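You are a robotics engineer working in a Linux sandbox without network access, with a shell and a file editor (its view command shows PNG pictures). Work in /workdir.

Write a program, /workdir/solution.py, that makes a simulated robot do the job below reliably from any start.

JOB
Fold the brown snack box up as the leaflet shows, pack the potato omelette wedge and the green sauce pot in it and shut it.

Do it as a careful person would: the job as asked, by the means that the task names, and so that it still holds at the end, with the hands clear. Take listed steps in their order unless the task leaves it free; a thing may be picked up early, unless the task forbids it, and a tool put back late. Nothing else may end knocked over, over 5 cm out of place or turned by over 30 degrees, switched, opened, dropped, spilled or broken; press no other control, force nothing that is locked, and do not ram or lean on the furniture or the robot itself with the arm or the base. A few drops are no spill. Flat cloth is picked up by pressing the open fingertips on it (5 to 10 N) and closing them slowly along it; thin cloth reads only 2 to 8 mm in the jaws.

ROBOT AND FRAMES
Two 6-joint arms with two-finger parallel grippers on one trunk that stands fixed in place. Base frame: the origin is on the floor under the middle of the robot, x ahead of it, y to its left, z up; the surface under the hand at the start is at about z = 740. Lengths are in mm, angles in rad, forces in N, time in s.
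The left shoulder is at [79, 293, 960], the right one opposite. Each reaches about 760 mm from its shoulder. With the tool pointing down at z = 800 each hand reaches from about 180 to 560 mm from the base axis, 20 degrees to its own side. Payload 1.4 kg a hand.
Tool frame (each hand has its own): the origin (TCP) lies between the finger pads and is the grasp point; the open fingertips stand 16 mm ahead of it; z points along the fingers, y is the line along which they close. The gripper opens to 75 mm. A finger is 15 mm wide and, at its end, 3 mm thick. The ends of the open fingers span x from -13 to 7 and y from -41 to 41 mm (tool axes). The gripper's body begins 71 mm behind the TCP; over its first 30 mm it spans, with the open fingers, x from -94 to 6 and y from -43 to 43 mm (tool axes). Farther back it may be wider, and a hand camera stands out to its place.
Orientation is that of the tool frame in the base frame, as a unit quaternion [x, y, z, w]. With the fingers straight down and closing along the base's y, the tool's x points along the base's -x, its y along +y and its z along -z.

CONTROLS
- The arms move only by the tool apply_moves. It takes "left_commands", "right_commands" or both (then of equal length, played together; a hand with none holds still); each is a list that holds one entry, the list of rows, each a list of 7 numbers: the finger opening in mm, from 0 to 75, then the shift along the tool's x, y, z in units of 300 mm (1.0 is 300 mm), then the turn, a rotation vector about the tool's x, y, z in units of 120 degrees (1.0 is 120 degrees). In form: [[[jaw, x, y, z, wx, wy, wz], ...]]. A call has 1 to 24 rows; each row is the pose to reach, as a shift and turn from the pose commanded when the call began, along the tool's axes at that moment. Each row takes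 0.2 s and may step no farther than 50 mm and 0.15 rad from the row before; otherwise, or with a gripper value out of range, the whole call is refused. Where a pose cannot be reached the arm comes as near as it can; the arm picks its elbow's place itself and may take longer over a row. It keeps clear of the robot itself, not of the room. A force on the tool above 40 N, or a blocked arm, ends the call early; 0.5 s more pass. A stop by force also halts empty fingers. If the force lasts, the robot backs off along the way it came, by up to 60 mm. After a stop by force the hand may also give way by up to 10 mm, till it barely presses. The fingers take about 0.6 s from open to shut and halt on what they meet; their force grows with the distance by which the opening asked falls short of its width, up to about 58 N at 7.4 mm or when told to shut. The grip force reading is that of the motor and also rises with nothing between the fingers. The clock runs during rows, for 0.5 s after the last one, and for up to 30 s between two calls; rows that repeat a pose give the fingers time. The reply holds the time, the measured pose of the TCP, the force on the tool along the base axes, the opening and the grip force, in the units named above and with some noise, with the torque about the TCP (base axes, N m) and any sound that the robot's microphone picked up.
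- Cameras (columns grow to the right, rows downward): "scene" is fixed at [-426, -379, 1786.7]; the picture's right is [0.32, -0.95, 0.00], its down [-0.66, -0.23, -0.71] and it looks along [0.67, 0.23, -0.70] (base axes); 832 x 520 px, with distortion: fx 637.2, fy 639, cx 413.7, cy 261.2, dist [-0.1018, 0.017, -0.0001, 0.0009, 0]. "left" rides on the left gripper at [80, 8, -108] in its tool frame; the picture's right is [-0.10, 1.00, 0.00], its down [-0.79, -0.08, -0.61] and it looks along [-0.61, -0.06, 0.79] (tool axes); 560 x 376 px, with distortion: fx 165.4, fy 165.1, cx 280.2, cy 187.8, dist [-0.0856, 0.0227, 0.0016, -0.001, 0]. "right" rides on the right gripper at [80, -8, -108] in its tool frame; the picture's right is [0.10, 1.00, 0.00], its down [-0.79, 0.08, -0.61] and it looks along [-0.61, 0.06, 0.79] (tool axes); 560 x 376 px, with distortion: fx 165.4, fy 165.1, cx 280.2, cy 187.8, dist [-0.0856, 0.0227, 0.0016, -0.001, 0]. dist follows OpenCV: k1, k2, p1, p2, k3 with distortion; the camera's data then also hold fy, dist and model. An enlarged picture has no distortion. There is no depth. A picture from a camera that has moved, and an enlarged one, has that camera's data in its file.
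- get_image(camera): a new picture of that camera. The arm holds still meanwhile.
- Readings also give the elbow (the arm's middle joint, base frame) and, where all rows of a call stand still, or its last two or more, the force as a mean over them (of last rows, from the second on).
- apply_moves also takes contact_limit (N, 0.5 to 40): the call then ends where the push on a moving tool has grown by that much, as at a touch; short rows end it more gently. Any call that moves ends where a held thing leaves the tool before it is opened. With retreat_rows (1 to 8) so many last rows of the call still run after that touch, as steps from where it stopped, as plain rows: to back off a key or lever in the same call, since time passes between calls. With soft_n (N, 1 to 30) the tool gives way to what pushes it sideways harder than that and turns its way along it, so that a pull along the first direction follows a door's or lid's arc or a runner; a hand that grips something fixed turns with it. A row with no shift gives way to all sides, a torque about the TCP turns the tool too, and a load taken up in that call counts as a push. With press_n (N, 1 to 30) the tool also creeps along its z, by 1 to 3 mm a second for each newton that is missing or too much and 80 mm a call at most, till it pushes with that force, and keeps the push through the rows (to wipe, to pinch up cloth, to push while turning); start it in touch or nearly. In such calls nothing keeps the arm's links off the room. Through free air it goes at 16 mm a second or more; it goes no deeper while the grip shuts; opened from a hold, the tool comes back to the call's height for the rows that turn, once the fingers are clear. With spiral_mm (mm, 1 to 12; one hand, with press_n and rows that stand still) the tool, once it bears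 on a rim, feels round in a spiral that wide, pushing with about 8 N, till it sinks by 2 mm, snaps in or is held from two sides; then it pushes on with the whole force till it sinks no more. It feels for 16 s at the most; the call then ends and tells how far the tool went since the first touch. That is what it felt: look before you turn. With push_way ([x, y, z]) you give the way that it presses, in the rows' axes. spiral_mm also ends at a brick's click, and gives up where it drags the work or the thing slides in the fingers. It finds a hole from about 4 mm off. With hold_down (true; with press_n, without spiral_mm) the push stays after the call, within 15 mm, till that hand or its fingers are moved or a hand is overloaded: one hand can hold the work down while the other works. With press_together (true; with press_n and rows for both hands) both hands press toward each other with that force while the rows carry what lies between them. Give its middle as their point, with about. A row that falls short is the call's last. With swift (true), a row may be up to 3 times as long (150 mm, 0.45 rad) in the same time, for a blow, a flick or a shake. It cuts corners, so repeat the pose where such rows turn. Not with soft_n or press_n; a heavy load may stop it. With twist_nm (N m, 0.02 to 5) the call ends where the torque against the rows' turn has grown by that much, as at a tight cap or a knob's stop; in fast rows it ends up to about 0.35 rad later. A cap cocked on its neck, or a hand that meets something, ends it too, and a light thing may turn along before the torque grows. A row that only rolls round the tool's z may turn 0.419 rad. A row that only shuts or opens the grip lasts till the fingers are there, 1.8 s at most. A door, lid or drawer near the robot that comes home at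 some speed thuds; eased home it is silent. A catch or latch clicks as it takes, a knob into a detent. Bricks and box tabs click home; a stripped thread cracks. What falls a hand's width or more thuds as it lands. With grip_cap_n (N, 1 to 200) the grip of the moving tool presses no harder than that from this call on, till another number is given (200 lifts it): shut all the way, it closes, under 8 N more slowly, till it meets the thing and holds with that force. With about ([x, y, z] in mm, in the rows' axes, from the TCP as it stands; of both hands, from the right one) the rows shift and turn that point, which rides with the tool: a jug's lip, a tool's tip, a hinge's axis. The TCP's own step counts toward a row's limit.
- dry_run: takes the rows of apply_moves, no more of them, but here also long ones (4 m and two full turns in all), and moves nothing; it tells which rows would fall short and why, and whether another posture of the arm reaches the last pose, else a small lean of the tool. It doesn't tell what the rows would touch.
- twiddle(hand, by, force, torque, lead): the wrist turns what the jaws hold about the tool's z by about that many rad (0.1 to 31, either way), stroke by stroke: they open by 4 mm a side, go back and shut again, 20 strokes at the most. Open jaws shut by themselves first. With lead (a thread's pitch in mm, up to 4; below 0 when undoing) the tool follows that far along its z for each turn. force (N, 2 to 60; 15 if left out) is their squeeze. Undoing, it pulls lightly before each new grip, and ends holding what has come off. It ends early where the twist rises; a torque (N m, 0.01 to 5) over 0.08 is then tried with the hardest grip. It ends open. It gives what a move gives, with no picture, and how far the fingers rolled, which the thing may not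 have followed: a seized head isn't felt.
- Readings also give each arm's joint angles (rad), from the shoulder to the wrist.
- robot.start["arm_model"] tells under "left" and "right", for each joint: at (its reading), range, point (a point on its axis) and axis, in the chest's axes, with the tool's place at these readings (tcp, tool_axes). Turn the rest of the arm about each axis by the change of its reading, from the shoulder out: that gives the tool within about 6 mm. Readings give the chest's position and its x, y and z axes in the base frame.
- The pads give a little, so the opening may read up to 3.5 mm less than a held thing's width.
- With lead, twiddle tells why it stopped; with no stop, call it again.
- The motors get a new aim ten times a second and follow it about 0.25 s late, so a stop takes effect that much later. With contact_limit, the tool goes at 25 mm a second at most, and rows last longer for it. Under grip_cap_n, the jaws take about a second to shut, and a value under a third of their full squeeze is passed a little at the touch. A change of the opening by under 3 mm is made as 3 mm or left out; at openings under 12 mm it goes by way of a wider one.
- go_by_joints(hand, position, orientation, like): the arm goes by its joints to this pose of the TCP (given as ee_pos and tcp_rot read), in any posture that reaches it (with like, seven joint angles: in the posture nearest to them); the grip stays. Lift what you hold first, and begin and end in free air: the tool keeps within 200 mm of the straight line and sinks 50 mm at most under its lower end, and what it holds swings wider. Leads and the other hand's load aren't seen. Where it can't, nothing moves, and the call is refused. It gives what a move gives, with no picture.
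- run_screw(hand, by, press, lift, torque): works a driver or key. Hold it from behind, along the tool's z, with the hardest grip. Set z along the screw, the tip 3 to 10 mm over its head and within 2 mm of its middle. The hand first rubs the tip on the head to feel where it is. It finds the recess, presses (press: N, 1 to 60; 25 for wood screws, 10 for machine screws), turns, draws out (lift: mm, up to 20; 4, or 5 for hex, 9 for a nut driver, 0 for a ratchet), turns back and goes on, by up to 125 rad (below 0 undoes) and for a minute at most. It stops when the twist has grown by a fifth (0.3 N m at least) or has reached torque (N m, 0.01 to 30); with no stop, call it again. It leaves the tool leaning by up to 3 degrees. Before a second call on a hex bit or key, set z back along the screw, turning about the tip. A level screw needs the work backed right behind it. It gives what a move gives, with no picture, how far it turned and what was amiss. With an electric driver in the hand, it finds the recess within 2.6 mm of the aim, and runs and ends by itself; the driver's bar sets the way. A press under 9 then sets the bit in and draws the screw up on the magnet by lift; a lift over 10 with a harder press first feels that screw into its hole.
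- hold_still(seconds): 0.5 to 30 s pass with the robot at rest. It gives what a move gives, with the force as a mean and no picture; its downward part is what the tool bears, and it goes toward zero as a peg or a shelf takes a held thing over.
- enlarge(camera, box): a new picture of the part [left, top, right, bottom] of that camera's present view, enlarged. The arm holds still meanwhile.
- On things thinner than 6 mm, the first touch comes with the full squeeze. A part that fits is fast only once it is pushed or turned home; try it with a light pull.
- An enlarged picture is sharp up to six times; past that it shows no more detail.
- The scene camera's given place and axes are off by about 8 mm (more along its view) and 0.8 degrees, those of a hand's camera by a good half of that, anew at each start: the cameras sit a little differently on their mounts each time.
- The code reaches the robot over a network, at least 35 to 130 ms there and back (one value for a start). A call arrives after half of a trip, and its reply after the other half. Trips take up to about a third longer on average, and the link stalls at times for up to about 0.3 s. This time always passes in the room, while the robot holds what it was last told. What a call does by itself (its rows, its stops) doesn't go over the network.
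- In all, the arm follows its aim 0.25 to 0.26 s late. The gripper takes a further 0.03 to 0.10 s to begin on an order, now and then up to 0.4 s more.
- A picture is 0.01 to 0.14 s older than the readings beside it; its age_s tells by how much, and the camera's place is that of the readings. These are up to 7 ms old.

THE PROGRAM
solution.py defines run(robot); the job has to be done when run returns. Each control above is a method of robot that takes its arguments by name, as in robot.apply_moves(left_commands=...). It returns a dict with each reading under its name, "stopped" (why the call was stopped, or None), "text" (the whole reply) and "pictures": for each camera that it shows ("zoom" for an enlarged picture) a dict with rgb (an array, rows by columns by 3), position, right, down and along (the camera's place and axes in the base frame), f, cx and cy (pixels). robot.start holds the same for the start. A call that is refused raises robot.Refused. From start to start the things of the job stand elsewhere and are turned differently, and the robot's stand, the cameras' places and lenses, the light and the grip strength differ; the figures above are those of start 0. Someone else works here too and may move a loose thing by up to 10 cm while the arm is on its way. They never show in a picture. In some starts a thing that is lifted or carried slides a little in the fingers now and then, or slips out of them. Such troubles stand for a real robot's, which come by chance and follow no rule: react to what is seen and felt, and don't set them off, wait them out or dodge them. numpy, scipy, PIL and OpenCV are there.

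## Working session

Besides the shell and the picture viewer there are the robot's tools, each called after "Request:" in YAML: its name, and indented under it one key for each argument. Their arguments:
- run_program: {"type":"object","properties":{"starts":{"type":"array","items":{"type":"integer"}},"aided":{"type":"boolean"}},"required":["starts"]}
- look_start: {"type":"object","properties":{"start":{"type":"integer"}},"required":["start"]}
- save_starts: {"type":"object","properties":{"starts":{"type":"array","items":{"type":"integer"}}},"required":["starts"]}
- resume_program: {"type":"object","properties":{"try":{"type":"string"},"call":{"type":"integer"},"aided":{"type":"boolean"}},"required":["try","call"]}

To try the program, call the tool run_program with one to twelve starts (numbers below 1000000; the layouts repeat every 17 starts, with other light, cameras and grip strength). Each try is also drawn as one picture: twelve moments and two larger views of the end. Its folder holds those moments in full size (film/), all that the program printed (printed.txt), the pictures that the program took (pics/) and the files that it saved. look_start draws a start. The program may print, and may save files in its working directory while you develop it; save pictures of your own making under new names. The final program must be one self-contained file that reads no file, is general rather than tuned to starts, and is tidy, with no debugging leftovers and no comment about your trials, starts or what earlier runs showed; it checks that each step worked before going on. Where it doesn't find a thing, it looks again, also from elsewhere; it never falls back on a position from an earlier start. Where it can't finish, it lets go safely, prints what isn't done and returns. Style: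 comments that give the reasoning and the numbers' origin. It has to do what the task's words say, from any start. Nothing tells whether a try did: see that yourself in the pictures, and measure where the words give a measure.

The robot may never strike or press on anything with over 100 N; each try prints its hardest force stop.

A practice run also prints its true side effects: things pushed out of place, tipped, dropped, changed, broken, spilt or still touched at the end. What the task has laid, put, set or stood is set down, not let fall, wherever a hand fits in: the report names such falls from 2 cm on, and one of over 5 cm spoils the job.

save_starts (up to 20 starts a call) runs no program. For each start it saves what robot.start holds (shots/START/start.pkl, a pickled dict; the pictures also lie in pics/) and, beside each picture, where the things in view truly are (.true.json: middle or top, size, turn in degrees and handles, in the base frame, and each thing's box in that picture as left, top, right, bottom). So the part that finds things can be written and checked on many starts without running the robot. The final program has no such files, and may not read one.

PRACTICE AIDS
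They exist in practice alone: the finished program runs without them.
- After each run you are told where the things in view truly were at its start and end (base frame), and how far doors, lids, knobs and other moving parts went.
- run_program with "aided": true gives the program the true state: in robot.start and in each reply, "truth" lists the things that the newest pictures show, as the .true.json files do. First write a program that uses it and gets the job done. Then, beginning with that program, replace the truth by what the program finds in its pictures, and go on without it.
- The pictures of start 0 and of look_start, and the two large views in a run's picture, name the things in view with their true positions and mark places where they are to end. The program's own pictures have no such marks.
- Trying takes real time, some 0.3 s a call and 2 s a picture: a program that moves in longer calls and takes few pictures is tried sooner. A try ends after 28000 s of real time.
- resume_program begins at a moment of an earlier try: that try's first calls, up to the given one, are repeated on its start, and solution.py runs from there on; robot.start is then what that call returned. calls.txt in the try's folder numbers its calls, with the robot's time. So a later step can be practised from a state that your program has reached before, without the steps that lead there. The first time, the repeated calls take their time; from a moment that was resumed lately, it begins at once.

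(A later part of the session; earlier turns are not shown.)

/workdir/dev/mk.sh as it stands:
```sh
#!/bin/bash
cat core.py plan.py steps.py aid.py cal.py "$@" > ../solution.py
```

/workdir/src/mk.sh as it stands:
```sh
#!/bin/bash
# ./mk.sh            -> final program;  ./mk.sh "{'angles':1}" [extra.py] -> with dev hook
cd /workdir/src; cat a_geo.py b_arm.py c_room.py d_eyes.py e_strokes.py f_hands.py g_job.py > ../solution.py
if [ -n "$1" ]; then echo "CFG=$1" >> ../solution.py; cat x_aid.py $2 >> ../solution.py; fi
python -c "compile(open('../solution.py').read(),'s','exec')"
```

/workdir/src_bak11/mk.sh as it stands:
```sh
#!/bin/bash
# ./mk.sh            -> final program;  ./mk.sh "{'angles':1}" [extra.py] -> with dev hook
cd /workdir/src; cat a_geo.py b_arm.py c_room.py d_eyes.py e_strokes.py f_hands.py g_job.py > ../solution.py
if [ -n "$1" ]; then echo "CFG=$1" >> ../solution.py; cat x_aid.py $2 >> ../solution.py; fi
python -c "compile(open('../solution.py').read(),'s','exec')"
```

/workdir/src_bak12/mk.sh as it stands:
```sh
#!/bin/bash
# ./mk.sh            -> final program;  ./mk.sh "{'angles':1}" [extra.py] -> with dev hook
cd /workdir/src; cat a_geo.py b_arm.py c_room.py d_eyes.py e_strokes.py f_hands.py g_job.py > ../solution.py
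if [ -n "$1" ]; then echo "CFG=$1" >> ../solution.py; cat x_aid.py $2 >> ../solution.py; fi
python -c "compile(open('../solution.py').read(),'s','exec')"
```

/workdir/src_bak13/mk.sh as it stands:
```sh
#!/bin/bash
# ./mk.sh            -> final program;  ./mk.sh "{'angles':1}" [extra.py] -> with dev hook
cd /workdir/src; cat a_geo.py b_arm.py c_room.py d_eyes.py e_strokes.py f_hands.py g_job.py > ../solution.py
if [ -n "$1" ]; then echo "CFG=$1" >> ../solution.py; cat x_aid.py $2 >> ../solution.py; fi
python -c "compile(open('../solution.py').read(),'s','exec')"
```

Request:
run_program:
  starts: [68,72,69,76,77,79,81,82,83,70]

```text
start 68: the program ran to its end; ended at 1209 s after 532 calls; force stops 2, the hardest at 40 N; side effects: sb tortilla is still touched; picture: runs/066_start68/film.png
truly, at the start (base frame, mm): brown snack box middle [408.0, -17.0, 741.0], turned 139.0 degrees; potato omelette wedge middle [696.0, 28.0, 752.0], turned -152.0 degrees; brown snack box inside top [407.0, -18.0, 742.0], turned 139.0 degrees; green sauce pot middle [537.0, 131.0, 754.0], turned 98.0 degrees; brown snack box right ear middle [381.0, 123.0, 741.0], turned to -0.0 degrees (shut 90.0, open 0.0); brown snack box lid middle [288.0, -156.0, 741.0], turned to 0.0 degrees (shut 90.0, open 0.0); brown snack box back wall middle [347.0, -88.0, 741.0], turned to -0.0 degrees (shut 90.0, open 0.0); brown snack box right side wall middle [323.0, 56.0, 741.0], turned to -0.0 degrees (shut 90.0, open 0.0); brown snack box lid flap middle [233.0, -220.0, 741.0], turned to 0.0 degrees (shut 90.0, open 0.0); brown snack box wall top middle [490.0, 79.0, 741.0], turned to -0.0 degrees (shut 90.0, open 0.0); brown snack box front wall middle [468.0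, 54.0, 741.0], turned to -0.0 degrees (shut 90.0, open 0.0); brown snack box inner wall middle [512.0, 104.0, 741.0], turned to -0.0 degrees (shut 90.0, open 0.0); brown snack box left side wall middle [493.0, -90.0, 741.0], turned to -0.0 degrees (shut 90.0, open 0.0); brown snack box left ear middle [550.0, -22.0, 741.0], turned to -0.0 degrees (shut 90.0, open 0.0); leaflet middle [520.0, -425.0, 873.0], turned -129.0 degrees
truly, at the end (base frame, mm): brown snack box middle [388.0, 7.0, 741.0], turned 161.0 degrees; potato omelette wedge middle [693.0, 25.0, 752.0], turned -152.0 degrees; brown snack box inside top [388.0, 6.0, 742.0], turned 161.0 degrees; green sauce pot middle [345.0, -3.0, 754.0], turned -89.0 degrees; brown snack box left side wall middle [465.0, -20.0, 772.0], turned to 89.8 degrees (shut 90.0, open 0.0); brown snack box front wall middle [409.0, 66.0, 772.0], turned to 89.6 degrees (shut 90.0, open 0.0); brown snack box wall top middle [408.0, 64.0, 803.0], turned to 87.4 degrees (shut 90.0, open 0.0); brown snack box back wall middle [367.0, -53.0, 772.0], turned to 87.4 degrees (shut 90.0, open 0.0); brown snack box lid middle [357.0, -83.0, 853.0], turned to -29.1 degrees (shut 90.0, open 0.0); brown snack box right side wall middle [312.0, 34.0, 772.0], turned to 89.8 degrees (shut 90.0, open 0.0); brown snack box lid flap middle [355.0, -88.0, 911.0], turned to 103.4 degrees (shut 90.0, open 0.0)
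truly, parts that move: brown snack box right ear turns from 90 (shut) to 0 (open) degrees: -0 at the start, -32.8 to 164.2 on the way, 89.7 at the end; brown snack box lid turns from 90 (shut) to 0 (open) degrees: 0 at the start, -30.2 to 9.1 on the way, -29.1 at the end; brown snack box back wall turns from 90 (shut) to 0 (open) degrees: -0 at the start, -0.1 to 91.5 on the way, 87.4 at the end; brown snack box right side wall turns from 90 (shut) to 0 (open) degrees: -0 at the start, -0 to 154.4 on the way, 89.8 at the end; brown snack box lid flap turns from 90 (shut) to 0 (open) degrees: 0 at the start, 0 to 172 on the way, 103.4 at the end; brown snack box wall top turns from 90 (shut) to 0 (open) degrees: -0 at the start, -0.4 to 91.6 on the way, 87.4 at the end; brown snack box front wall turns from 90 (shut) to 0 (open) degrees: -0 at the start, -0.1 to 90.5 on the way, 89.6 at the end; brown snack box inner wall turns from 90 (shut) to 0 (open) degrees: -0 at the start, -0.3 to 140.8 on the way, 91.9 at the end
lift wall+: a move fell short (stopped in row 14 (right hand): the force on the tool passed its limit at 40 N (the readings are from after the stop))
lift wall-: a move fell short (stopped in row 15 (right hand): the force on the tool passed its limit at 40 N (the readings are from after the stop))
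pack wedge: the right hand has no clear way
pack wedge: the wedge is not where it was
pack wedge: the right hand cannot reach its way
pack wedge: the right hand cannot reach its way
recover: the right hand has no clear way
recover: the right hand has no clear way
recover: the right hand has no clear way
recover: the right hand has no clear way
recover: the right hand has no clear way
recover: the right hand has no clear way
recover: the right hand has no clear way
recover: the right hand has no clear way
recover: the right hand has no clear way
recover: the right hand has no clear way
recover: the right hand has no clear way
recover: the right hand has no clear way
recover: the right hand has no clear way
recover: the right hand has no clear way
recover: the right hand has no clear way
Not done: the wedge is not packed, the lid is not shut

start 72: the program ran to its end; ended at 1437 s after 568 calls; force stops 0; side effects: none; picture: runs/066_start72/film.png
truly, at the start (base frame, mm): brown snack box middle [399.0, -251.0, 741.0], turned 132.0 degrees; potato omelette wedge middle [595.0, -5.0, 752.0], turned -109.0 degrees; brown snack box inside top [398.0, -251.0, 742.0], turned 132.0 degrees; green sauce pot middle [416.0, 73.0, 752.0], turned 107.0 degrees; brown snack box right side wall middle [325.0, -167.0, 741.0], turned to -0.0 degrees (shut 90.0, open 0.0); brown snack box back wall middle [330.0, -313.0, 741.0], turned to -0.0 degrees (shut 90.0, open 0.0); brown snack box right ear middle [391.0, -108.0, 741.0], turned to -0.0 degrees (shut 90.0, open 0.0); brown snack box front wall middle [469.0, -188.0, 741.0], turned to -0.0 degrees (shut 90.0, open 0.0); brown snack box lid middle [263.0, -372.0, 741.0], turned to -0.0 degrees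 (shut 90.0, open 0.0); brown snack box wall top middle [494.0, -166.0, 741.0], turned to -0.0 degrees (shut 90.0, open 0.0); brown snack box left side wall middle [474.0, -334.0, 741.0], turned to -0.0 degrees (shut 90.0, open 0.0); brown snack box inner wall middle [518.0, -144.0, 741.0], turned to -0.0 degrees (shut 90.0, open 0.0); brown snack box left ear middle [540.0, -275.0, 741.0], turned to -0.0 degrees (shut 90.0, open 0.0); brown snack box lid flap middle [200.0, -429.0, 741.0], turned to 0.0 degrees (shut 90.0, open 0.0); leaflet middle [626.0, -415.0, 873.0], turned -136.0 degrees
truly, at the end (base frame, mm): brown snack box middle [376.0, -55.0, 741.0], turned 165.0 degrees; brown snack box back wall middle [360.0, -115.0, 772.0], turned to 91.0 degrees (shut 90.0, open 0.0); brown snack box lid middle [376.0, -58.0, 799.0], turned to 92.8 degrees (shut 90.0, open 0.0); brown snack box right side wall middle [298.0, -34.0, 772.0], turned to 89.7 degrees (shut 90.0, open 0.0); brown snack box left side wall middle [454.0, -77.0, 772.0], turned to 90.0 degrees (shut 90.0, open 0.0); brown snack box wall top middle [392.0, 3.0, 803.0], turned to 88.0 degrees (shut 90.0, open 0.0); leaflet middle [626.0, -415.0, 873.0], turned -136.0 degrees; brown snack box inner wall middle [392.0, 0.0, 773.0], turned to 91.3 degrees (shut 90.0, open 0.0); brown snack box front wall middle [393.0, 5.0, 772.0], turned to 89.6 degrees (shut 90.0, open 0.0)
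truly, parts that move: brown snack box right side wall turns from 90 (shut) to 0 (open) degrees: -0 at the start, -0 to 151.1 on the way, 89.7 at the end; brown snack box back wall turns from 90 (shut) to 0 (open) degrees: -0 at the start, -0.5 to 91.5 on the way, 91 at the end; brown snack box right ear turns from 90 (shut) to 0 (open) degrees: -0 at the start, -23.5 to 162.2 on the way, 89.6 at the end; brown snack box front wall turns from 90 (shut) to 0 (open) degrees: -0 at the start, -0.1 to 90.5 on the way, 89.6 at the end; brown snack box lid turns from 90 (shut) to 0 (open) degrees: -0 at the start, -29.2 to 92.8 on the way, 92.8 at the end; brown snack box wall top turns from 90 (shut) to 0 (open) degrees: -0 at the start, -0 to 91.5 on the way, 88 at the end; brown snack box left side wall turns from 90 (shut) to 0 (open) degrees: -0 at the start, -0 to 154.7 on the way, 90 at the end; brown snack box inner wall turns from 90 (shut) to 0 (open) degrees: -0 at the start, -0.2 to 140.8 on the way, 91.3 at the end
Done.

start 69: the program ran to its end; ended at 1171 s after 479 calls; force stops 0; side effects: none; picture: runs/066_start69/film.png
truly, at the start (base frame, mm): brown snack box middle [312.0, -105.0, 741.0], turned 111.0 degrees; potato omelette wedge middle [568.0, 39.0, 752.0], turned 44.0 degrees; brown snack box inside top [311.0, -106.0, 742.0], turned 111.0 degrees; green sauce pot middle [449.0, 63.0, 752.0], turned -67.0 degrees; brown snack box left side wall middle [353.0, -210.0, 741.0], turned to -0.0 degrees (shut 90.0, open 0.0); brown snack box left ear middle [436.0, -177.0, 741.0], turned to -0.0 degrees (shut 90.0, open 0.0); brown snack box back wall middle [226.0, -139.0, 741.0], turned to -0.0 degrees (shut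 90.0, open 0.0); brown snack box front wall middle [399.0, -71.0, 741.0], turned to -0.0 degrees (shut 90.0, open 0.0); brown snack box wall top middle [430.0, -59.0, 741.0], turned to -0.0 degrees (shut 90.0, open 0.0); leaflet middle [477.0, -430.0, 873.0], turned -138.0 degrees; brown snack box inner wall middle [461.0, -48.0, 741.0], turned to -0.0 degrees (shut 90.0, open 0.0); brown snack box lid middle [142.0, -171.0, 741.0], turned to -0.0 degrees (shut 90.0, open 0.0); brown snack box right side wall middle [272.0, -1.0, 741.0], turned to -0.0 degrees (shut 90.0, open 0.0); brown snack box right ear middle [355.0, 31.0, 741.0], turned to -0.0 degrees (shut 90.0, open 0.0)
truly, at the end (base frame, mm): brown snack box middle [406.0, -56.0, 741.0], turned 173.0 degrees; leaflet middle [477.0, -430.0, 873.0], turned -138.0 degrees; brown snack box back wall middle [398.0, -117.0, 772.0], turned to 91.1 degrees (shut 90.0, open 0.0); brown snack box lid middle [405.0, -58.0, 803.0], turned to 88.4 degrees (shut 90.0, open 0.0); brown snack box right side wall middle [325.0, -46.0, 772.0], turned to 90.6 degrees (shut 90.0, open 0.0); brown snack box wall top middle [413.0, 4.0, 803.0], turned to 83.9 degrees (shut 90.0, open 0.0); brown snack box left side wall middle [486.0, -65.0, 772.0], turned to 89.9 degrees (shut 90.0, open 0.0); brown snack box lid flap middle [412.0, -6.0, 778.0], turned to 102.8 degrees (shut 90.0, open 0.0); brown snack box front wall middle [413.0, 6.0, 772.0], turned to 89.6 degrees (shut 90.0, open 0.0); brown snack box inner wall middle [412.0, 1.0, 773.0], turned to 95.4 degrees (shut 90.0, open 0.0)
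truly, parts that move: brown snack box left side wall turns from 90 (shut) to 0 (open) degrees: -0 at the start, -0 to 157.2 on the way, 89.9 at the end; brown snack box left ear turns from 90 (shut) to 0 (open) degrees: -0 at the start, -44.3 to 155.4 on the way, 89.6 at the end; brown snack box back wall turns from 90 (shut) to 0 (open) degrees: -0 at the start, -0.5 to 91.5 on the way, 91.1 at the end; brown snack box front wall turns from 90 (shut) to 0 (open) degrees: -0 at the start, -0.1 to 90.5 on the way, 89.6 at the end; brown snack box wall top turns from 90 (shut) to 0 (open) degrees: -0 at the start, -0.6 to 89.1 on the way, 83.9 at the end; brown snack box inner wall turns from 90 (shut) to 0 (open) degrees: -0 at the start, -0.2 to 140.8 on the way, 95.4 at the end; brown snack box lid turns from 90 (shut) to 0 (open) degrees: -0 at the start, -28.7 to 88.4 on the way, 88.4 at the end; brown snack box right side wall turns from 90 (shut) to 0 (open) degrees: -0 at the start, -0 to 151.4 on the way, 90.6 at the end
Done.

start 76: the program ran to its end; ended at 1193 s after 494 calls; force stops 0; side effects: none; picture: runs/066_start76/film.png
truly, at the start (base frame, mm): brown snack box middle [432.0, -111.0, 741.0], turned 177.0 degrees; potato omelette wedge middle [556.0, 153.0, 752.0], turned -171.0 degrees; brown snack box inside top [432.0, -112.0, 742.0], turned 177.0 degrees; green sauce pot middle [393.0, 127.0, 752.0], turned 123.0 degrees; brown snack box inner wall middle [440.0, 49.0, 741.0], turned to -0.0 degrees (shut 90.0, open 0.0); brown snack box wall top middle [438.0, 16.0, 741.0], turned to -0.0 degrees (shut 90.0, open 0.0); brown snack box right ear middle [325.0, -16.0, 741.0], turned to -0.0 degrees (shut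 90.0, open 0.0); brown snack box front wall middle [437.0, -18.0, 741.0], turned to -0.0 degrees (shut 90.0, open 0.0); brown snack box lid flap middle [418.0, -378.0, 741.0], turned to 0.0 degrees (shut 90.0, open 0.0); brown snack box lid middle [422.0, -293.0, 741.0], turned to -0.0 degrees (shut 90.0, open 0.0); brown snack box left ear middle [548.0, -27.0, 741.0], turned to -0.0 degrees (shut 90.0, open 0.0); brown snack box right side wall middle [320.0, -105.0, 741.0], turned to -0.0 degrees (shut 90.0, open 0.0); brown snack box back wall middle [427.0, -204.0, 741.0], turned to -0.0 degrees (shut 90.0, open 0.0); brown snack box left side wall middle [544.0, -116.0, 741.0], turned to -0.0 degrees (shut 90.0, open 0.0)
truly, at the end (base frame, mm): brown snack box middle [416.0, -85.0, 741.0], turned 143.0 degrees; brown snack box back wall middle [379.0, -134.0, 772.0], turned to 91.0 degrees (shut 90.0, open 0.0); brown snack box lid middle [414.0, -86.0, 803.0], turned to 89.4 degrees (shut 90.0, open 0.0); brown snack box left side wall middle [480.0, -133.0, 772.0], turned to 90.4 degrees (shut 90.0, open 0.0); brown snack box right side wall middle [351.0, -36.0, 772.0], turned to 91.2 degrees (shut 90.0, open 0.0); brown snack box wall top middle [452.0, -36.0, 803.0], turned to 91.7 degrees (shut 90.0, open 0.0); brown snack box inner wall middle [450.0, -39.0, 772.0], turned to 87.6 degrees (shut 90.0, open 0.0); brown snack box front wall middle [453.0, -35.0, 772.0], turned to 89.6 degrees (shut 90.0, open 0.0)
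truly, parts that move: brown snack box inner wall turns from 90 (shut) to 0 (open) degrees: -0 at the start, -0 to 138.4 on the way, 87.6 at the end; brown snack box wall top turns from 90 (shut) to 0 (open) degrees: -0 at the start, -0 to 94.8 on the way, 91.7 at the end; brown snack box right ear turns from 90 (shut) to 0 (open) degrees: -0 at the start, -33.8 to 162.7 on the way, 89.6 at the end; brown snack box front wall turns from 90 (shut) to 0 (open) degrees: -0 at the start, -0.7 to 90.5 on the way, 89.6 at the end; brown snack box lid flap turns from 90 (shut) to 0 (open) degrees: 0 at the start, 0 to 172 on the way, 102.9 at the end; brown snack box lid turns from 90 (shut) to 0 (open) degrees: -0 at the start, -29.4 to 89.4 on the way, 89.4 at the end; brown snack box left ear turns from 90 (shut) to 0 (open) degrees: -0 at the start, -27.5 to 157 on the way, 89.6 at the end; brown snack box right side wall turns from 90 (shut) to 0 (open) degrees: -0 at the start, -0 to 154.6 on the way, 91.2 at the end
lift wall+: the pot is not where it was
Done.

start 77: the program ran to its end; ended at 1070 s after 449 calls; force stops 0; side effects: none; picture: runs/066_start77/film.png
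truly, at the start (base frame, mm): brown snack box middle [354.0, -129.0, 741.0], turned 170.0 degrees; potato omelette wedge middle [604.0, 15.0, 752.0], turned -131.0 degrees; brown snack box inside top [354.0, -130.0, 742.0], turned 170.0 degrees; green sauce pot middle [493.0, 136.0, 752.0], turned -4.0 degrees; brown snack box back wall middle [339.0, -221.0, 741.0], turned to -0.0 degrees (shut 90.0, open 0.0); brown snack box left side wall middle [465.0, -148.0, 741.0], turned to -0.0 degrees (shut 90.0, open 0.0); brown snack box right side wall middle [244.0, -110.0, 741.0], turned to -0.0 degrees (shut 90.0, open 0.0); brown snack box lid middle [324.0, -309.0, 741.0], turned to -0.0 degrees (shut 90.0, open 0.0); brown snack box front wall middle [370.0, -37.0, 741.0], turned to -0.0 degrees (shut 90.0, open 0.0); brown snack box left ear middle [479.0, -60.0, 741.0], turned to -0.0 degrees (shut 90.0, open 0.0); brown snack box wall top middle [376.0, -4.0, 741.0], turned to -0.0 degrees (shut 90.0, open 0.0); leaflet middle [588.0, -264.0, 873.0], turned -125.0 degrees; brown snack box right ear middle [259.0, -23.0, 741.0], turned to -0.0 degrees (shut 90.0, open 0.0); brown snack box inner wall middle [381.0, 28.0, 741.0], turned to -0.0 degrees (shut 90.0, open 0.0); brown snack box lid flap middle [310.0, -393.0, 741.0], turned to 0.0 degrees (shut 90.0, open 0.0)
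truly, at the end (base frame, mm): brown snack box middle [391.0, -45.0, 741.0], turned 155.0 degrees; green sauce pot middle [353.0, -39.0, 754.0], turned 58.0 degrees; brown snack box lid middle [389.0, -51.0, 822.0], turned to 70.7 degrees (shut 90.0, open 0.0); brown snack box back wall middle [365.0, -101.0, 772.0], turned to 90.3 degrees (shut 90.0, open 0.0); leaflet middle [588.0, -264.0, 873.0], turned -125.0 degrees; brown snack box left side wall middle [465.0, -79.0, 772.0], turned to 89.8 degrees (shut 90.0, open 0.0); brown snack box lid flap middle [413.0, 2.0, 814.0], turned to 103.3 degrees (shut 90.0, open 0.0); brown snack box wall top middle [416.0, 9.0, 803.0], turned to 84.4 degrees (shut 90.0, open 0.0); brown snack box right side wall middle [318.0, -11.0, 772.0], turned to 89.8 degrees (shut 90.0, open 0.0); brown snack box front wall middle [417.0, 11.0, 772.0], turned to 89.6 degrees (shut 90.0, open 0.0); brown snack box inner wall middle [415.0, 7.0, 773.0], turned to 94.9 degrees (shut 90.0, open 0.0)
truly, parts that move: brown snack box back wall turns from 90 (shut) to 0 (open) degrees: -0 at the start, -0.2 to 91.5 on the way, 90.3 at the end; brown snack box left side wall turns from 90 (shut) to 0 (open) degrees: -0 at the start, -0 to 154.4 on the way, 89.8 at the end; brown snack box right side wall turns from 90 (shut) to 0 (open) degrees: -0 at the start, -0 to 153 on the way, 89.8 at the end; brown snack box lid turns from 90 (shut) to 0 (open) degrees: -0 at the start, -28.7 to 70.8 on the way, 70.7 at the end; brown snack box front wall turns from 90 (shut) to 0 (open) degrees: -0 at the start, -0.1 to 90.5 on the way, 89.6 at the end; brown snack box left ear turns from 90 (shut) to 0 (open) degrees: -0 at the start, -31.8 to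 154.7 on the way, 89.6 at the end; brown snack box wall top turns from 90 (shut) to 0 (open) degrees: -0 at the start, -0.6 to 90.4 on the way, 84.4 at the end; brown snack box right ear turns from 90 (shut) to 0 (open) degrees: -0 at the start, -27.5 to 162.5 on the way, 89.7 at the end
Done.

start 79: the program ran to its end; ended at 1121 s after 454 calls; force stops 0; side effects: none; picture: runs/066_start79/film.png
truly, at the start (base frame, mm): brown snack box middle [351.0, -175.0, 741.0], turned 151.0 degrees; potato omelette wedge middle [581.0, -121.0, 752.0], turned 85.0 degrees; brown snack box inside top [350.0, -176.0, 742.0], turned 151.0 degrees; green sauce pot middle [357.0, 27.0, 754.0], turned -16.0 degrees; brown snack box right ear middle [297.0, -43.0, 741.0], turned to -0.0 degrees (shut 90.0, open 0.0); brown snack box right side wall middle [253.0, -120.0, 741.0], turned to 0.0 degrees (shut 90.0, open 0.0); brown snack box inner wall middle [429.0, -36.0, 741.0], turned to -0.0 degrees (shut 90.0, open 0.0); brown snack box wall top middle [413.0, -65.0, 741.0], turned to -0.0 degrees (shut 90.0, open 0.0); brown snack box front wall middle [397.0, -94.0, 741.0], turned to -0.0 degrees (shut 90.0, open 0.0); brown snack box back wall middle [305.0, -257.0, 741.0], turned to 0.0 degrees (shut 90.0, open 0.0); brown snack box lid middle [261.0, -335.0, 741.0], turned to 0.0 degrees (shut 90.0, open 0.0); brown snack box left side wall middle [448.0, -231.0, 741.0], turned to -0.0 degrees (shut 90.0, open 0.0); leaflet middle [431.0, -473.0, 873.0], turned -146.0 degrees; brown snack box lid flap middle [219.0, -409.0, 741.0], turned to 0.0 degrees (shut 90.0, open 0.0); brown snack box left ear middle [492.0, -153.0, 741.0],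 turned to -0.0 degrees (shut 90.0, open 0.0)
truly, at the end (base frame, mm): leaflet middle [431.0, -473.0, 873.0], turned -146.0 degrees; brown snack box back wall middle [373.0, -104.0, 772.0], turned to 91.3 degrees (shut 90.0, open 0.0); brown snack box lid middle [398.0, -51.0, 799.0], turned to 92.9 degrees (shut 90.0, open 0.0); brown snack box left side wall middle [472.0, -84.0, 772.0], turned to 89.7 degrees (shut 90.0, open 0.0); brown snack box right side wall middle [326.0, -14.0, 772.0], turned to 89.7 degrees (shut 90.0, open 0.0); brown snack box wall top middle [425.0, 5.0, 803.0], turned to 86.3 degrees (shut 90.0, open 0.0); brown snack box front wall middle [426.0, 7.0, 772.0], turned to 89.6 degrees (shut 90.0, open 0.0); brown snack box inner wall middle [424.0, 3.0, 773.0], turned to 93.0 degrees (shut 90.0, open 0.0)
truly, parts that move: brown snack box right ear turns from 90 (shut) to 0 (open) degrees: -0 at the start, -27.5 to 162.3 on the way, 89.6 at the end; brown snack box right side wall turns from 90 (shut) to 0 (open) degrees: 0 at the start, 0 to 153.4 on the way, 89.7 at the end; brown snack box inner wall turns from 90 (shut) to 0 (open) degrees: -0 at the start, -0.2 to 140.3 on the way, 93 at the end; brown snack box wall top turns from 90 (shut) to 0 (open) degrees: -0 at the start, -0.2 to 89.2 on the way, 86.3 at the end; brown snack box front wall turns from 90 (shut) to 0 (open) degrees: -0 at the start, -0.1 to 90.5 on the way, 89.6 at the end; brown snack box back wall turns from 90 (shut) to 0 (open) degrees: 0 at the start, -0.5 to 91.5 on the way, 91.3 at the end; brown snack box lid turns from 90 (shut) to 0 (open) degrees: 0 at the start, -28.6 to 92.9 on the way, 92.9 at the end; brown snack box left side wall turns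 from 90 (shut) to 0 (open) degrees: -0 at the start, -0 to 156.3 on the way, 89.7 at the end
Done.

start 81: the program ran to its end; ended at 1117 s after 467 calls; force stops 0; side effects: none; picture: runs/066_start81/film.png
truly, at the start (base frame, mm): brown snack box middle [340.0, -87.0, 741.0], turned 136.0 degrees; potato omelette wedge middle [528.0, 88.0, 752.0], turned 19.0 degrees; brown snack box inside top [339.0, -87.0, 742.0], turned 136.0 degrees; green sauce pot middle [706.0, 96.0, 752.0], turned 118.0 degrees; brown snack box back wall middle [274.0, -153.0, 741.0], turned to -0.0 degrees (shut 90.0, open 0.0); brown snack box right side wall middle [259.0, -8.0, 741.0], turned to -0.0 degrees (shut 90.0, open 0.0); brown snack box left side wall middle [420.0, -165.0, 741.0], turned to -0.0 degrees (shut 90.0, open 0.0); brown snack box front wall middle [405.0, -20.0, 741.0], turned to -0.0 degrees (shut 90.0, open 0.0); brown snack box lid middle [212.0, -217.0, 741.0], turned to -0.0 degrees (shut 90.0, open 0.0); brown snack box wall top middle [428.0, 4.0, 741.0], turned to -0.0 degrees (shut 90.0, open 0.0); brown snack box right ear middle [322.0, 55.0, 741.0], turned to -0.0 degrees (shut 90.0, open 0.0); brown snack box left ear middle [482.0, -101.0, 741.0], turned to -0.0 degrees (shut 90.0, open 0.0); brown snack box inner wall middle [451.0, 28.0, 741.0], turned to -0.0 degrees (shut 90.0, open 0.0); brown snack box lid flap middle [152.0, -278.0, 741.0], turned to 0.0 degrees (shut 90.0, open 0.0); leaflet middle [439.0, -477.0, 873.0], turned -156.0 degrees
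truly, at the end (base frame, mm): brown snack box middle [396.0, -18.0, 741.0], turned 154.0 degrees; leaflet middle [439.0, -477.0, 873.0], turned -156.0 degrees; brown snack box back wall middle [370.0, -73.0, 772.0], turned to 91.2 degrees (shut 90.0, open 0.0); brown snack box wall top middle [422.0, 36.0, 803.0], turned to 82.8 degrees (shut 90.0, open 0.0); brown snack box lid middle [395.0, -20.0, 799.0], turned to 93.0 degrees (shut 90.0, open 0.0); brown snack box right side wall middle [323.0, 17.0, 772.0], turned to 90.4 degrees (shut 90.0, open 0.0); brown snack box front wall middle [423.0, 38.0, 772.0], turned to 89.6 degrees (shut 90.0, open 0.0); brown snack box inner wall middle [421.0, 34.0, 773.0], turned to 96.5 degrees (shut 90.0, open 0.0); brown snack box left side wall middle [469.0, -53.0, 772.0], turned to 89.9 degrees (shut 90.0, open 0.0)
truly, parts that move: brown snack box back wall turns from 90 (shut) to 0 (open) degrees: -0 at the start, -0.6 to 91.4 on the way, 91.2 at the end; brown snack box right side wall turns from 90 (shut) to 0 (open) degrees: -0 at the start, -0 to 153.2 on the way, 90.4 at the end; brown snack box left side wall turns from 90 (shut) to 0 (open) degrees: -0 at the start, -0 to 160.4 on the way, 89.9 at the end; brown snack box front wall turns from 90 (shut) to 0 (open) degrees: -0 at the start, -0.1 to 90.4 on the way, 89.6 at the end; brown snack box lid turns from 90 (shut) to 0 (open) degrees: -0 at the start, -31 to 93 on the way, 93 at the end; brown snack box wall top turns from 90 (shut) to 0 (open) degrees: -0 at the start, -0.3 to 89.1 on the way, 82.8 at the end; brown snack box right ear turns from 90 (shut) to 0 (open) degrees: -0 at the start, -27.5 to 162.8 on the way, 89.6 at the end; brown snack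 box left ear turns from 90 (shut) to 0 (open) degrees: -0 at the start, -56.7 to 156.8 on the way, 89.6 at the end
raise_lid: the right hand has no room
Done.

start 82: the program ran to its end; ended at 952 s after 398 calls; force stops 0; side effects: none; picture: runs/066_start82/film.png
truly, at the start (base frame, mm): brown snack box middle [407.0, -211.0, 741.0], turned 145.0 degrees; potato omelette wedge middle [576.0, 106.0, 752.0], turned 57.0 degrees; brown snack box inside top [406.0, -212.0, 742.0], turned 145.0 degrees; green sauce pot middle [399.0, 167.0, 752.0], turned -35.0 degrees; brown snack box right side wall middle [315.0, -146.0, 741.0], turned to -0.0 degrees (shut 90.0, open 0.0); brown snack box right ear middle [367.0, -73.0, 741.0], turned to -0.0 degrees (shut 90.0, open 0.0); brown snack box back wall middle [353.0, -287.0, 741.0], turned to -0.0 degrees (shut 90.0, open 0.0); brown snack box front wall middle [461.0, -134.0, 741.0], turned to -0.0 degrees (shut 90.0, open 0.0); brown snack box wall top middle [480.0, -107.0, 741.0], turned to -0.0 degrees (shut 90.0, open 0.0); brown snack box inner wall middle [499.0, -80.0, 741.0], turned to -0.0 degrees (shut 90.0, open 0.0); brown snack box left side wall middle [498.0, -275.0, 741.0], turned to -0.0 degrees (shut 90.0, open 0.0); brown snack box lid middle [301.0, -360.0, 741.0], turned to 0.0 degrees (shut 90.0, open 0.0); brown snack box left ear middle [549.0, -202.0, 741.0], turned to -0.0 degrees (shut 90.0, open 0.0); raw quail middle [320.0, 678.0, 771.0], turned -87.0 degrees; brown snack box lid flap middle [252.0, -429.0, 741.0], turned to 0.0 degrees (shut 90.0, open 0.0); wooden spit handle middle [430.0, 670.0, 753.0], turned -90.0 degrees
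truly, at the end (base frame, mm): brown snack box back wall middle [373.0, -106.0, 772.0], turned to 90.4 degrees (shut 90.0, open 0.0); brown snack box lid middle [399.0, -54.0, 800.0], turned to 92.1 degrees (shut 90.0, open 0.0); brown snack box left side wall middle [473.0, -88.0, 772.0], turned to 89.8 degrees (shut 90.0, open 0.0); brown snack box right side wall middle [328.0, -14.0, 772.0], turned to 89.7 degrees (shut 90.0, open 0.0); brown snack box wall top middle [428.0, 2.0, 803.0], turned to 87.5 degrees (shut 90.0, open 0.0); brown snack box lid flap middle [422.0, -8.0, 772.0], turned to 102.7 degrees (shut 90.0, open 0.0); brown snack box front wall middle [429.0, 4.0, 772.0], turned to 89.6 degrees (shut 90.0, open 0.0); brown snack box inner wall middle [426.0, 0.0, 773.0], turned to 91.8 degrees (shut 90.0, open 0.0)
truly, parts that move: brown snack box right side wall turns from 90 (shut) to 0 (open) degrees: -0 at the start, -0 to 153.1 on the way, 89.7 at the end; brown snack box right ear turns from 90 (shut) to 0 (open) degrees: -0 at the start, -27.5 to 159.3 on the way, 89.6 at the end; brown snack box back wall turns from 90 (shut) to 0 (open) degrees: -0 at the start, -0.2 to 91.5 on the way, 90.4 at the end; brown snack box front wall turns from 90 (shut) to 0 (open) degrees: -0 at the start, -0.1 to 90.5 on the way, 89.6 at the end; brown snack box wall top turns from 90 (shut) to 0 (open) degrees: -0 at the start, -0.2 to 90.6 on the way, 87.5 at the end; brown snack box inner wall turns from 90 (shut) to 0 (open) degrees: -0 at the start, -0 to 140.4 on the way, 91.8 at the end; brown snack box left side wall turns from 90 (shut) to 0 (open) degrees: -0 at the start, -0 to 156.5 on the way, 89.8 at the end; brown snack box lid turns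 from 90 (shut) to 0 (open) degrees: 0 at the start, -29 to 92.1 on the way, 92.1 at the end
Done.

start 83: the program ran to its end; ended at 952 s after 393 calls; force stops 0; side effects: none; picture: runs/066_start83/film.png
truly, at the start (base frame, mm): brown snack box middle [378.0, -58.0, 741.0], turned 154.0 degrees; potato omelette wedge middle [493.0, 197.0, 752.0], turned 100.0 degrees; brown snack box inside top [377.0, -59.0, 742.0], turned 154.0 degrees; green sauce pot middle [610.0, -80.0, 752.0], turned 157.0 degrees; brown snack box right ear middle [317.0, 71.0, 741.0], turned to -0.0 degrees (shut 90.0, open 0.0); brown snack box back wall middle [336.0, -142.0, 741.0], turned to -0.0 degrees (shut 90.0, open 0.0); brown snack box inner wall middle [448.0, 85.0, 741.0], turned to -0.0 degrees (shut 90.0, open 0.0); brown snack box wall top middle [434.0, 55.0, 741.0], turned to -0.0 degrees (shut 90.0, open 0.0); brown snack box lid middle [297.0, -222.0, 741.0], turned to -0.0 degrees (shut 90.0, open 0.0); brown snack box front wall middle [419.0, 25.0, 741.0], turned to -0.0 degrees (shut 90.0, open 0.0); brown snack box right side wall middle [277.0, -9.0, 741.0], turned to -0.0 degrees (shut 90.0, open 0.0); brown snack box left side wall middle [478.0, -108.0, 741.0], turned to -0.0 degrees (shut 90.0, open 0.0); brown snack box lid flap middle [259.0, -298.0, 741.0], turned to 0.0 degrees (shut 90.0, open 0.0); brown snack box left ear middle [517.0, -28.0, 741.0], turned to -0.0 degrees (shut 90.0, open 0.0); leaflet middle [475.0, -439.0, 873.0], turned -132.0 degrees
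truly, at the end (base frame, mm): brown snack box middle [289.0, -31.0, 741.0], turned 171.0 degrees; brown snack box inside top [289.0, -32.0, 742.0], turned 171.0 degrees; green sauce pot middle [319.0, -53.0, 754.0], turned 117.0 degrees; leaflet middle [475.0, -439.0, 873.0], turned -132.0 degrees; brown snack box back wall middle [280.0, -91.0, 772.0], turned to 91.0 degrees (shut 90.0, open 0.0); brown snack box wall top middle [298.0, 29.0, 803.0], turned to 89.1 degrees (shut 90.0, open 0.0); brown snack box lid middle [289.0, -33.0, 799.0], turned to 92.6 degrees (shut 90.0, open 0.0); brown snack box left side wall middle [369.0, -43.0, 772.0], turned to 89.9 degrees (shut 90.0, open 0.0); brown snack box front wall middle [299.0, 31.0, 772.0], turned to 89.6 degrees (shut 90.0, open 0.0); brown snack box right ear middle [247.0, 36.0, 772.0], turned to 89.6 degrees (shut 90.0, open 0.0); brown snack box inner wall middle [298.0, 26.0, 772.0], turned to 90.2 degrees (shut 90.0, open 0.0); brown snack box lid flap middle [297.0, 17.0, 770.0], turned to 102.6 degrees (shut 90.0, open 0.0); brown snack box right side wall middle [209.0, -18.0, 772.0], turned to 90.0 degrees (shut 90.0, open 0.0)
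truly, parts that move: brown snack box right ear turns from 90 (shut) to 0 (open) degrees: -0 at the start, -27.6 to 163 on the way, 89.6 at the end; brown snack box back wall turns from 90 (shut) to 0 (open) degrees: -0 at the start, -0.5 to 91.5 on the way, 91 at the end; brown snack box inner wall turns from 90 (shut) to 0 (open) degrees: -0 at the start, -0 to 141.3 on the way, 90.2 at the end; brown snack box wall top turns from 90 (shut) to 0 (open) degrees: -0 at the start, -0.6 to 92.7 on the way, 89.1 at the end; brown snack box lid turns from 90 (shut) to 0 (open) degrees: -0 at the start, -29.1 to 92.6 on the way, 92.6 at the end; brown snack box front wall turns from 90 (shut) to 0 (open) degrees: -0 at the start, -0.1 to 90.5 on the way, 89.6 at the end; brown snack box right side wall turns from 90 (shut) to 0 (open) degrees: -0 at the start, -0 to 153.5 on the way, 90 at the end; brown snack box left side wall turns from 90 (shut) to 0 (open) degrees: -0 at the start, -0 to 156 on the way, 89.9 at the end
Done.

start 70: the program ran to its end; ended at 1314 s after 562 calls; force stops 0; side effects: none; picture: runs/066_start70/film.png
truly, at the start (base frame, mm): brown snack box middle [471.0, -155.0, 741.0], turned -172.0 degrees; potato omelette wedge middle [572.0, 141.0, 752.0], turned 125.0 degrees; brown snack box inside top [471.0, -156.0, 742.0], turned -172.0 degrees; green sauce pot middle [442.0, 67.0, 752.0], turned 43.0 degrees; brown snack box right side wall middle [360.0, -170.0, 741.0], turned to -0.0 degrees (shut 90.0, open 0.0); brown snack box right ear middle [348.0, -82.0, 741.0], turned to -0.0 degrees (shut 90.0, open 0.0); brown snack box back wall middle [484.0, -247.0, 741.0], turned to -0.0 degrees (shut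 90.0, open 0.0); brown snack box front wall middle [458.0, -62.0, 741.0], turned to -0.0 degrees (shut 90.0, open 0.0); brown snack box wall top middle [454.0, -29.0, 741.0], turned to -0.0 degrees (shut 90.0, open 0.0); brown snack box lid middle [496.0, -336.0, 741.0], turned to -0.0 degrees (shut 90.0, open 0.0); brown snack box inner wall middle [449.0, 3.0, 741.0], turned to -0.0 degrees (shut 90.0, open 0.0); raw quail middle [471.0, 728.0, 771.0], turned -87.0 degrees; brown snack box left side wall middle [582.0, -139.0, 741.0], turned to -0.0 degrees (shut 90.0, open 0.0); brown snack box left ear middle [569.0, -51.0, 741.0], turned to -0.0 degrees (shut 90.0, open 0.0); brown snack box lid flap middle [507.0, -420.0, 741.0], turned to 0.0 degrees (shut 90.0, open 0.0); wooden spit handle middle [580.0, 720.0, 753.0], turned -90.0 degrees
truly, at the end (base frame, mm): brown snack box middle [496.0, -110.0, 741.0], turned 141.0 degrees; brown snack box back wall middle [458.0, -158.0, 772.0], turned to 91.3 degrees (shut 90.0, open 0.0); brown snack box lid middle [495.0, -112.0, 804.0], turned to 87.7 degrees (shut 90.0, open 0.0); brown snack box right side wall middle [433.0, -60.0, 772.0], turned to 90.8 degrees (shut 90.0, open 0.0); brown snack box left side wall middle [559.0, -161.0, 772.0], turned to 89.9 degrees (shut 90.0, open 0.0); brown snack box wall top middle [533.0, -63.0, 803.0], turned to 87.0 degrees (shut 90.0, open 0.0); brown snack box lid flap middle [528.0, -70.0, 779.0], turned to 102.8 degrees (shut 90.0, open 0.0); brown snack box front wall middle [535.0, -61.0, 772.0], turned to 89.6 degrees (shut 90.0, open 0.0)
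truly, parts that move: brown snack box right side wall turns from 90 (shut) to 0 (open) degrees: -0 at the start, -0 to 154.4 on the way, 90.8 at the end; brown snack box right ear turns from 90 (shut) to 0 (open) degrees: -0 at the start, -32.6 to 164.6 on the way, 89.6 at the end; brown snack box back wall turns from 90 (shut) to 0 (open) degrees: -0 at the start, -0.2 to 91.4 on the way, 91.3 at the end; brown snack box front wall turns from 90 (shut) to 0 (open) degrees: -0 at the start, -0.1 to 90.5 on the way, 89.6 at the end; brown snack box wall top turns from 90 (shut) to 0 (open) degrees: -0 at the start, -0 to 90.3 on the way, 87 at the end; brown snack box lid turns from 90 (shut) to 0 (open) degrees: -0 at the start, -29.3 to 87.7 on the way, 87.7 at the end; brown snack box inner wall turns from 90 (shut) to 0 (open) degrees: -0 at the start, -0.3 to 139.2 on the way, 92.4 at the end; brown snack box left side wall turns from 90 (shut) to 0 (open) degrees: -0 at the start, -0 to 154.1 on the way, 89.9 at the end
lift wall-: the pot is not where it was
lift inner: the box is not where it was
Done.
```

```bash
cd /workdir; cp solution.py /workdir/final_066.py
tail -32 runs/066_start77/calls.txt | awk '{printf "%s:%s:%s ",$1,$2,substr($4,1,3)}'; echo; python - <<'E'
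import cv2,glob,numpy as np
fs=sorted(glob.glob('/workdir/runs/066_start77/pics/*.png'))[-2:]
a=[cv2.imread(f) for f in fs]; b=[cv2.resize(cv2.imread(sorted(glob.glob(f'/workdir/runs/066_start{k}/film/*.png'))[-1]),(560,376)) for k in (77,68)]
cv2.imwrite('/workdir/v.png',np.vstack([np.hstack(a),np.hstack(b)]))
E
cd src; ./mk.sh "{}"
```

```text
418:989.6:app 419:993.6:app 420:993.6:get 421:995.5:app 422:998.9:app 423:998.9:get 424:1001.7:app 425:1005.3:app 426:1008.7:app 427:1010.4:app 428:1011.8:app 429:1016.7:app 430:1021.5:app 431:1021.5:get 432:1024.5:app 433:1024.6:get 434:1036.1:app 435:1039.4:app 436:1039.5:get 437:1043.1:app 438:1048.3:app 439:1050.0:app 440:1051.4:app 441:1054.7:app 442:1054.7:get 443:1058.1:app 444:1061.3:app 445:1061.4:get 446:1064.1:app 447:1065.7:app 448:1067.0:app 449:1069.6:app 
```

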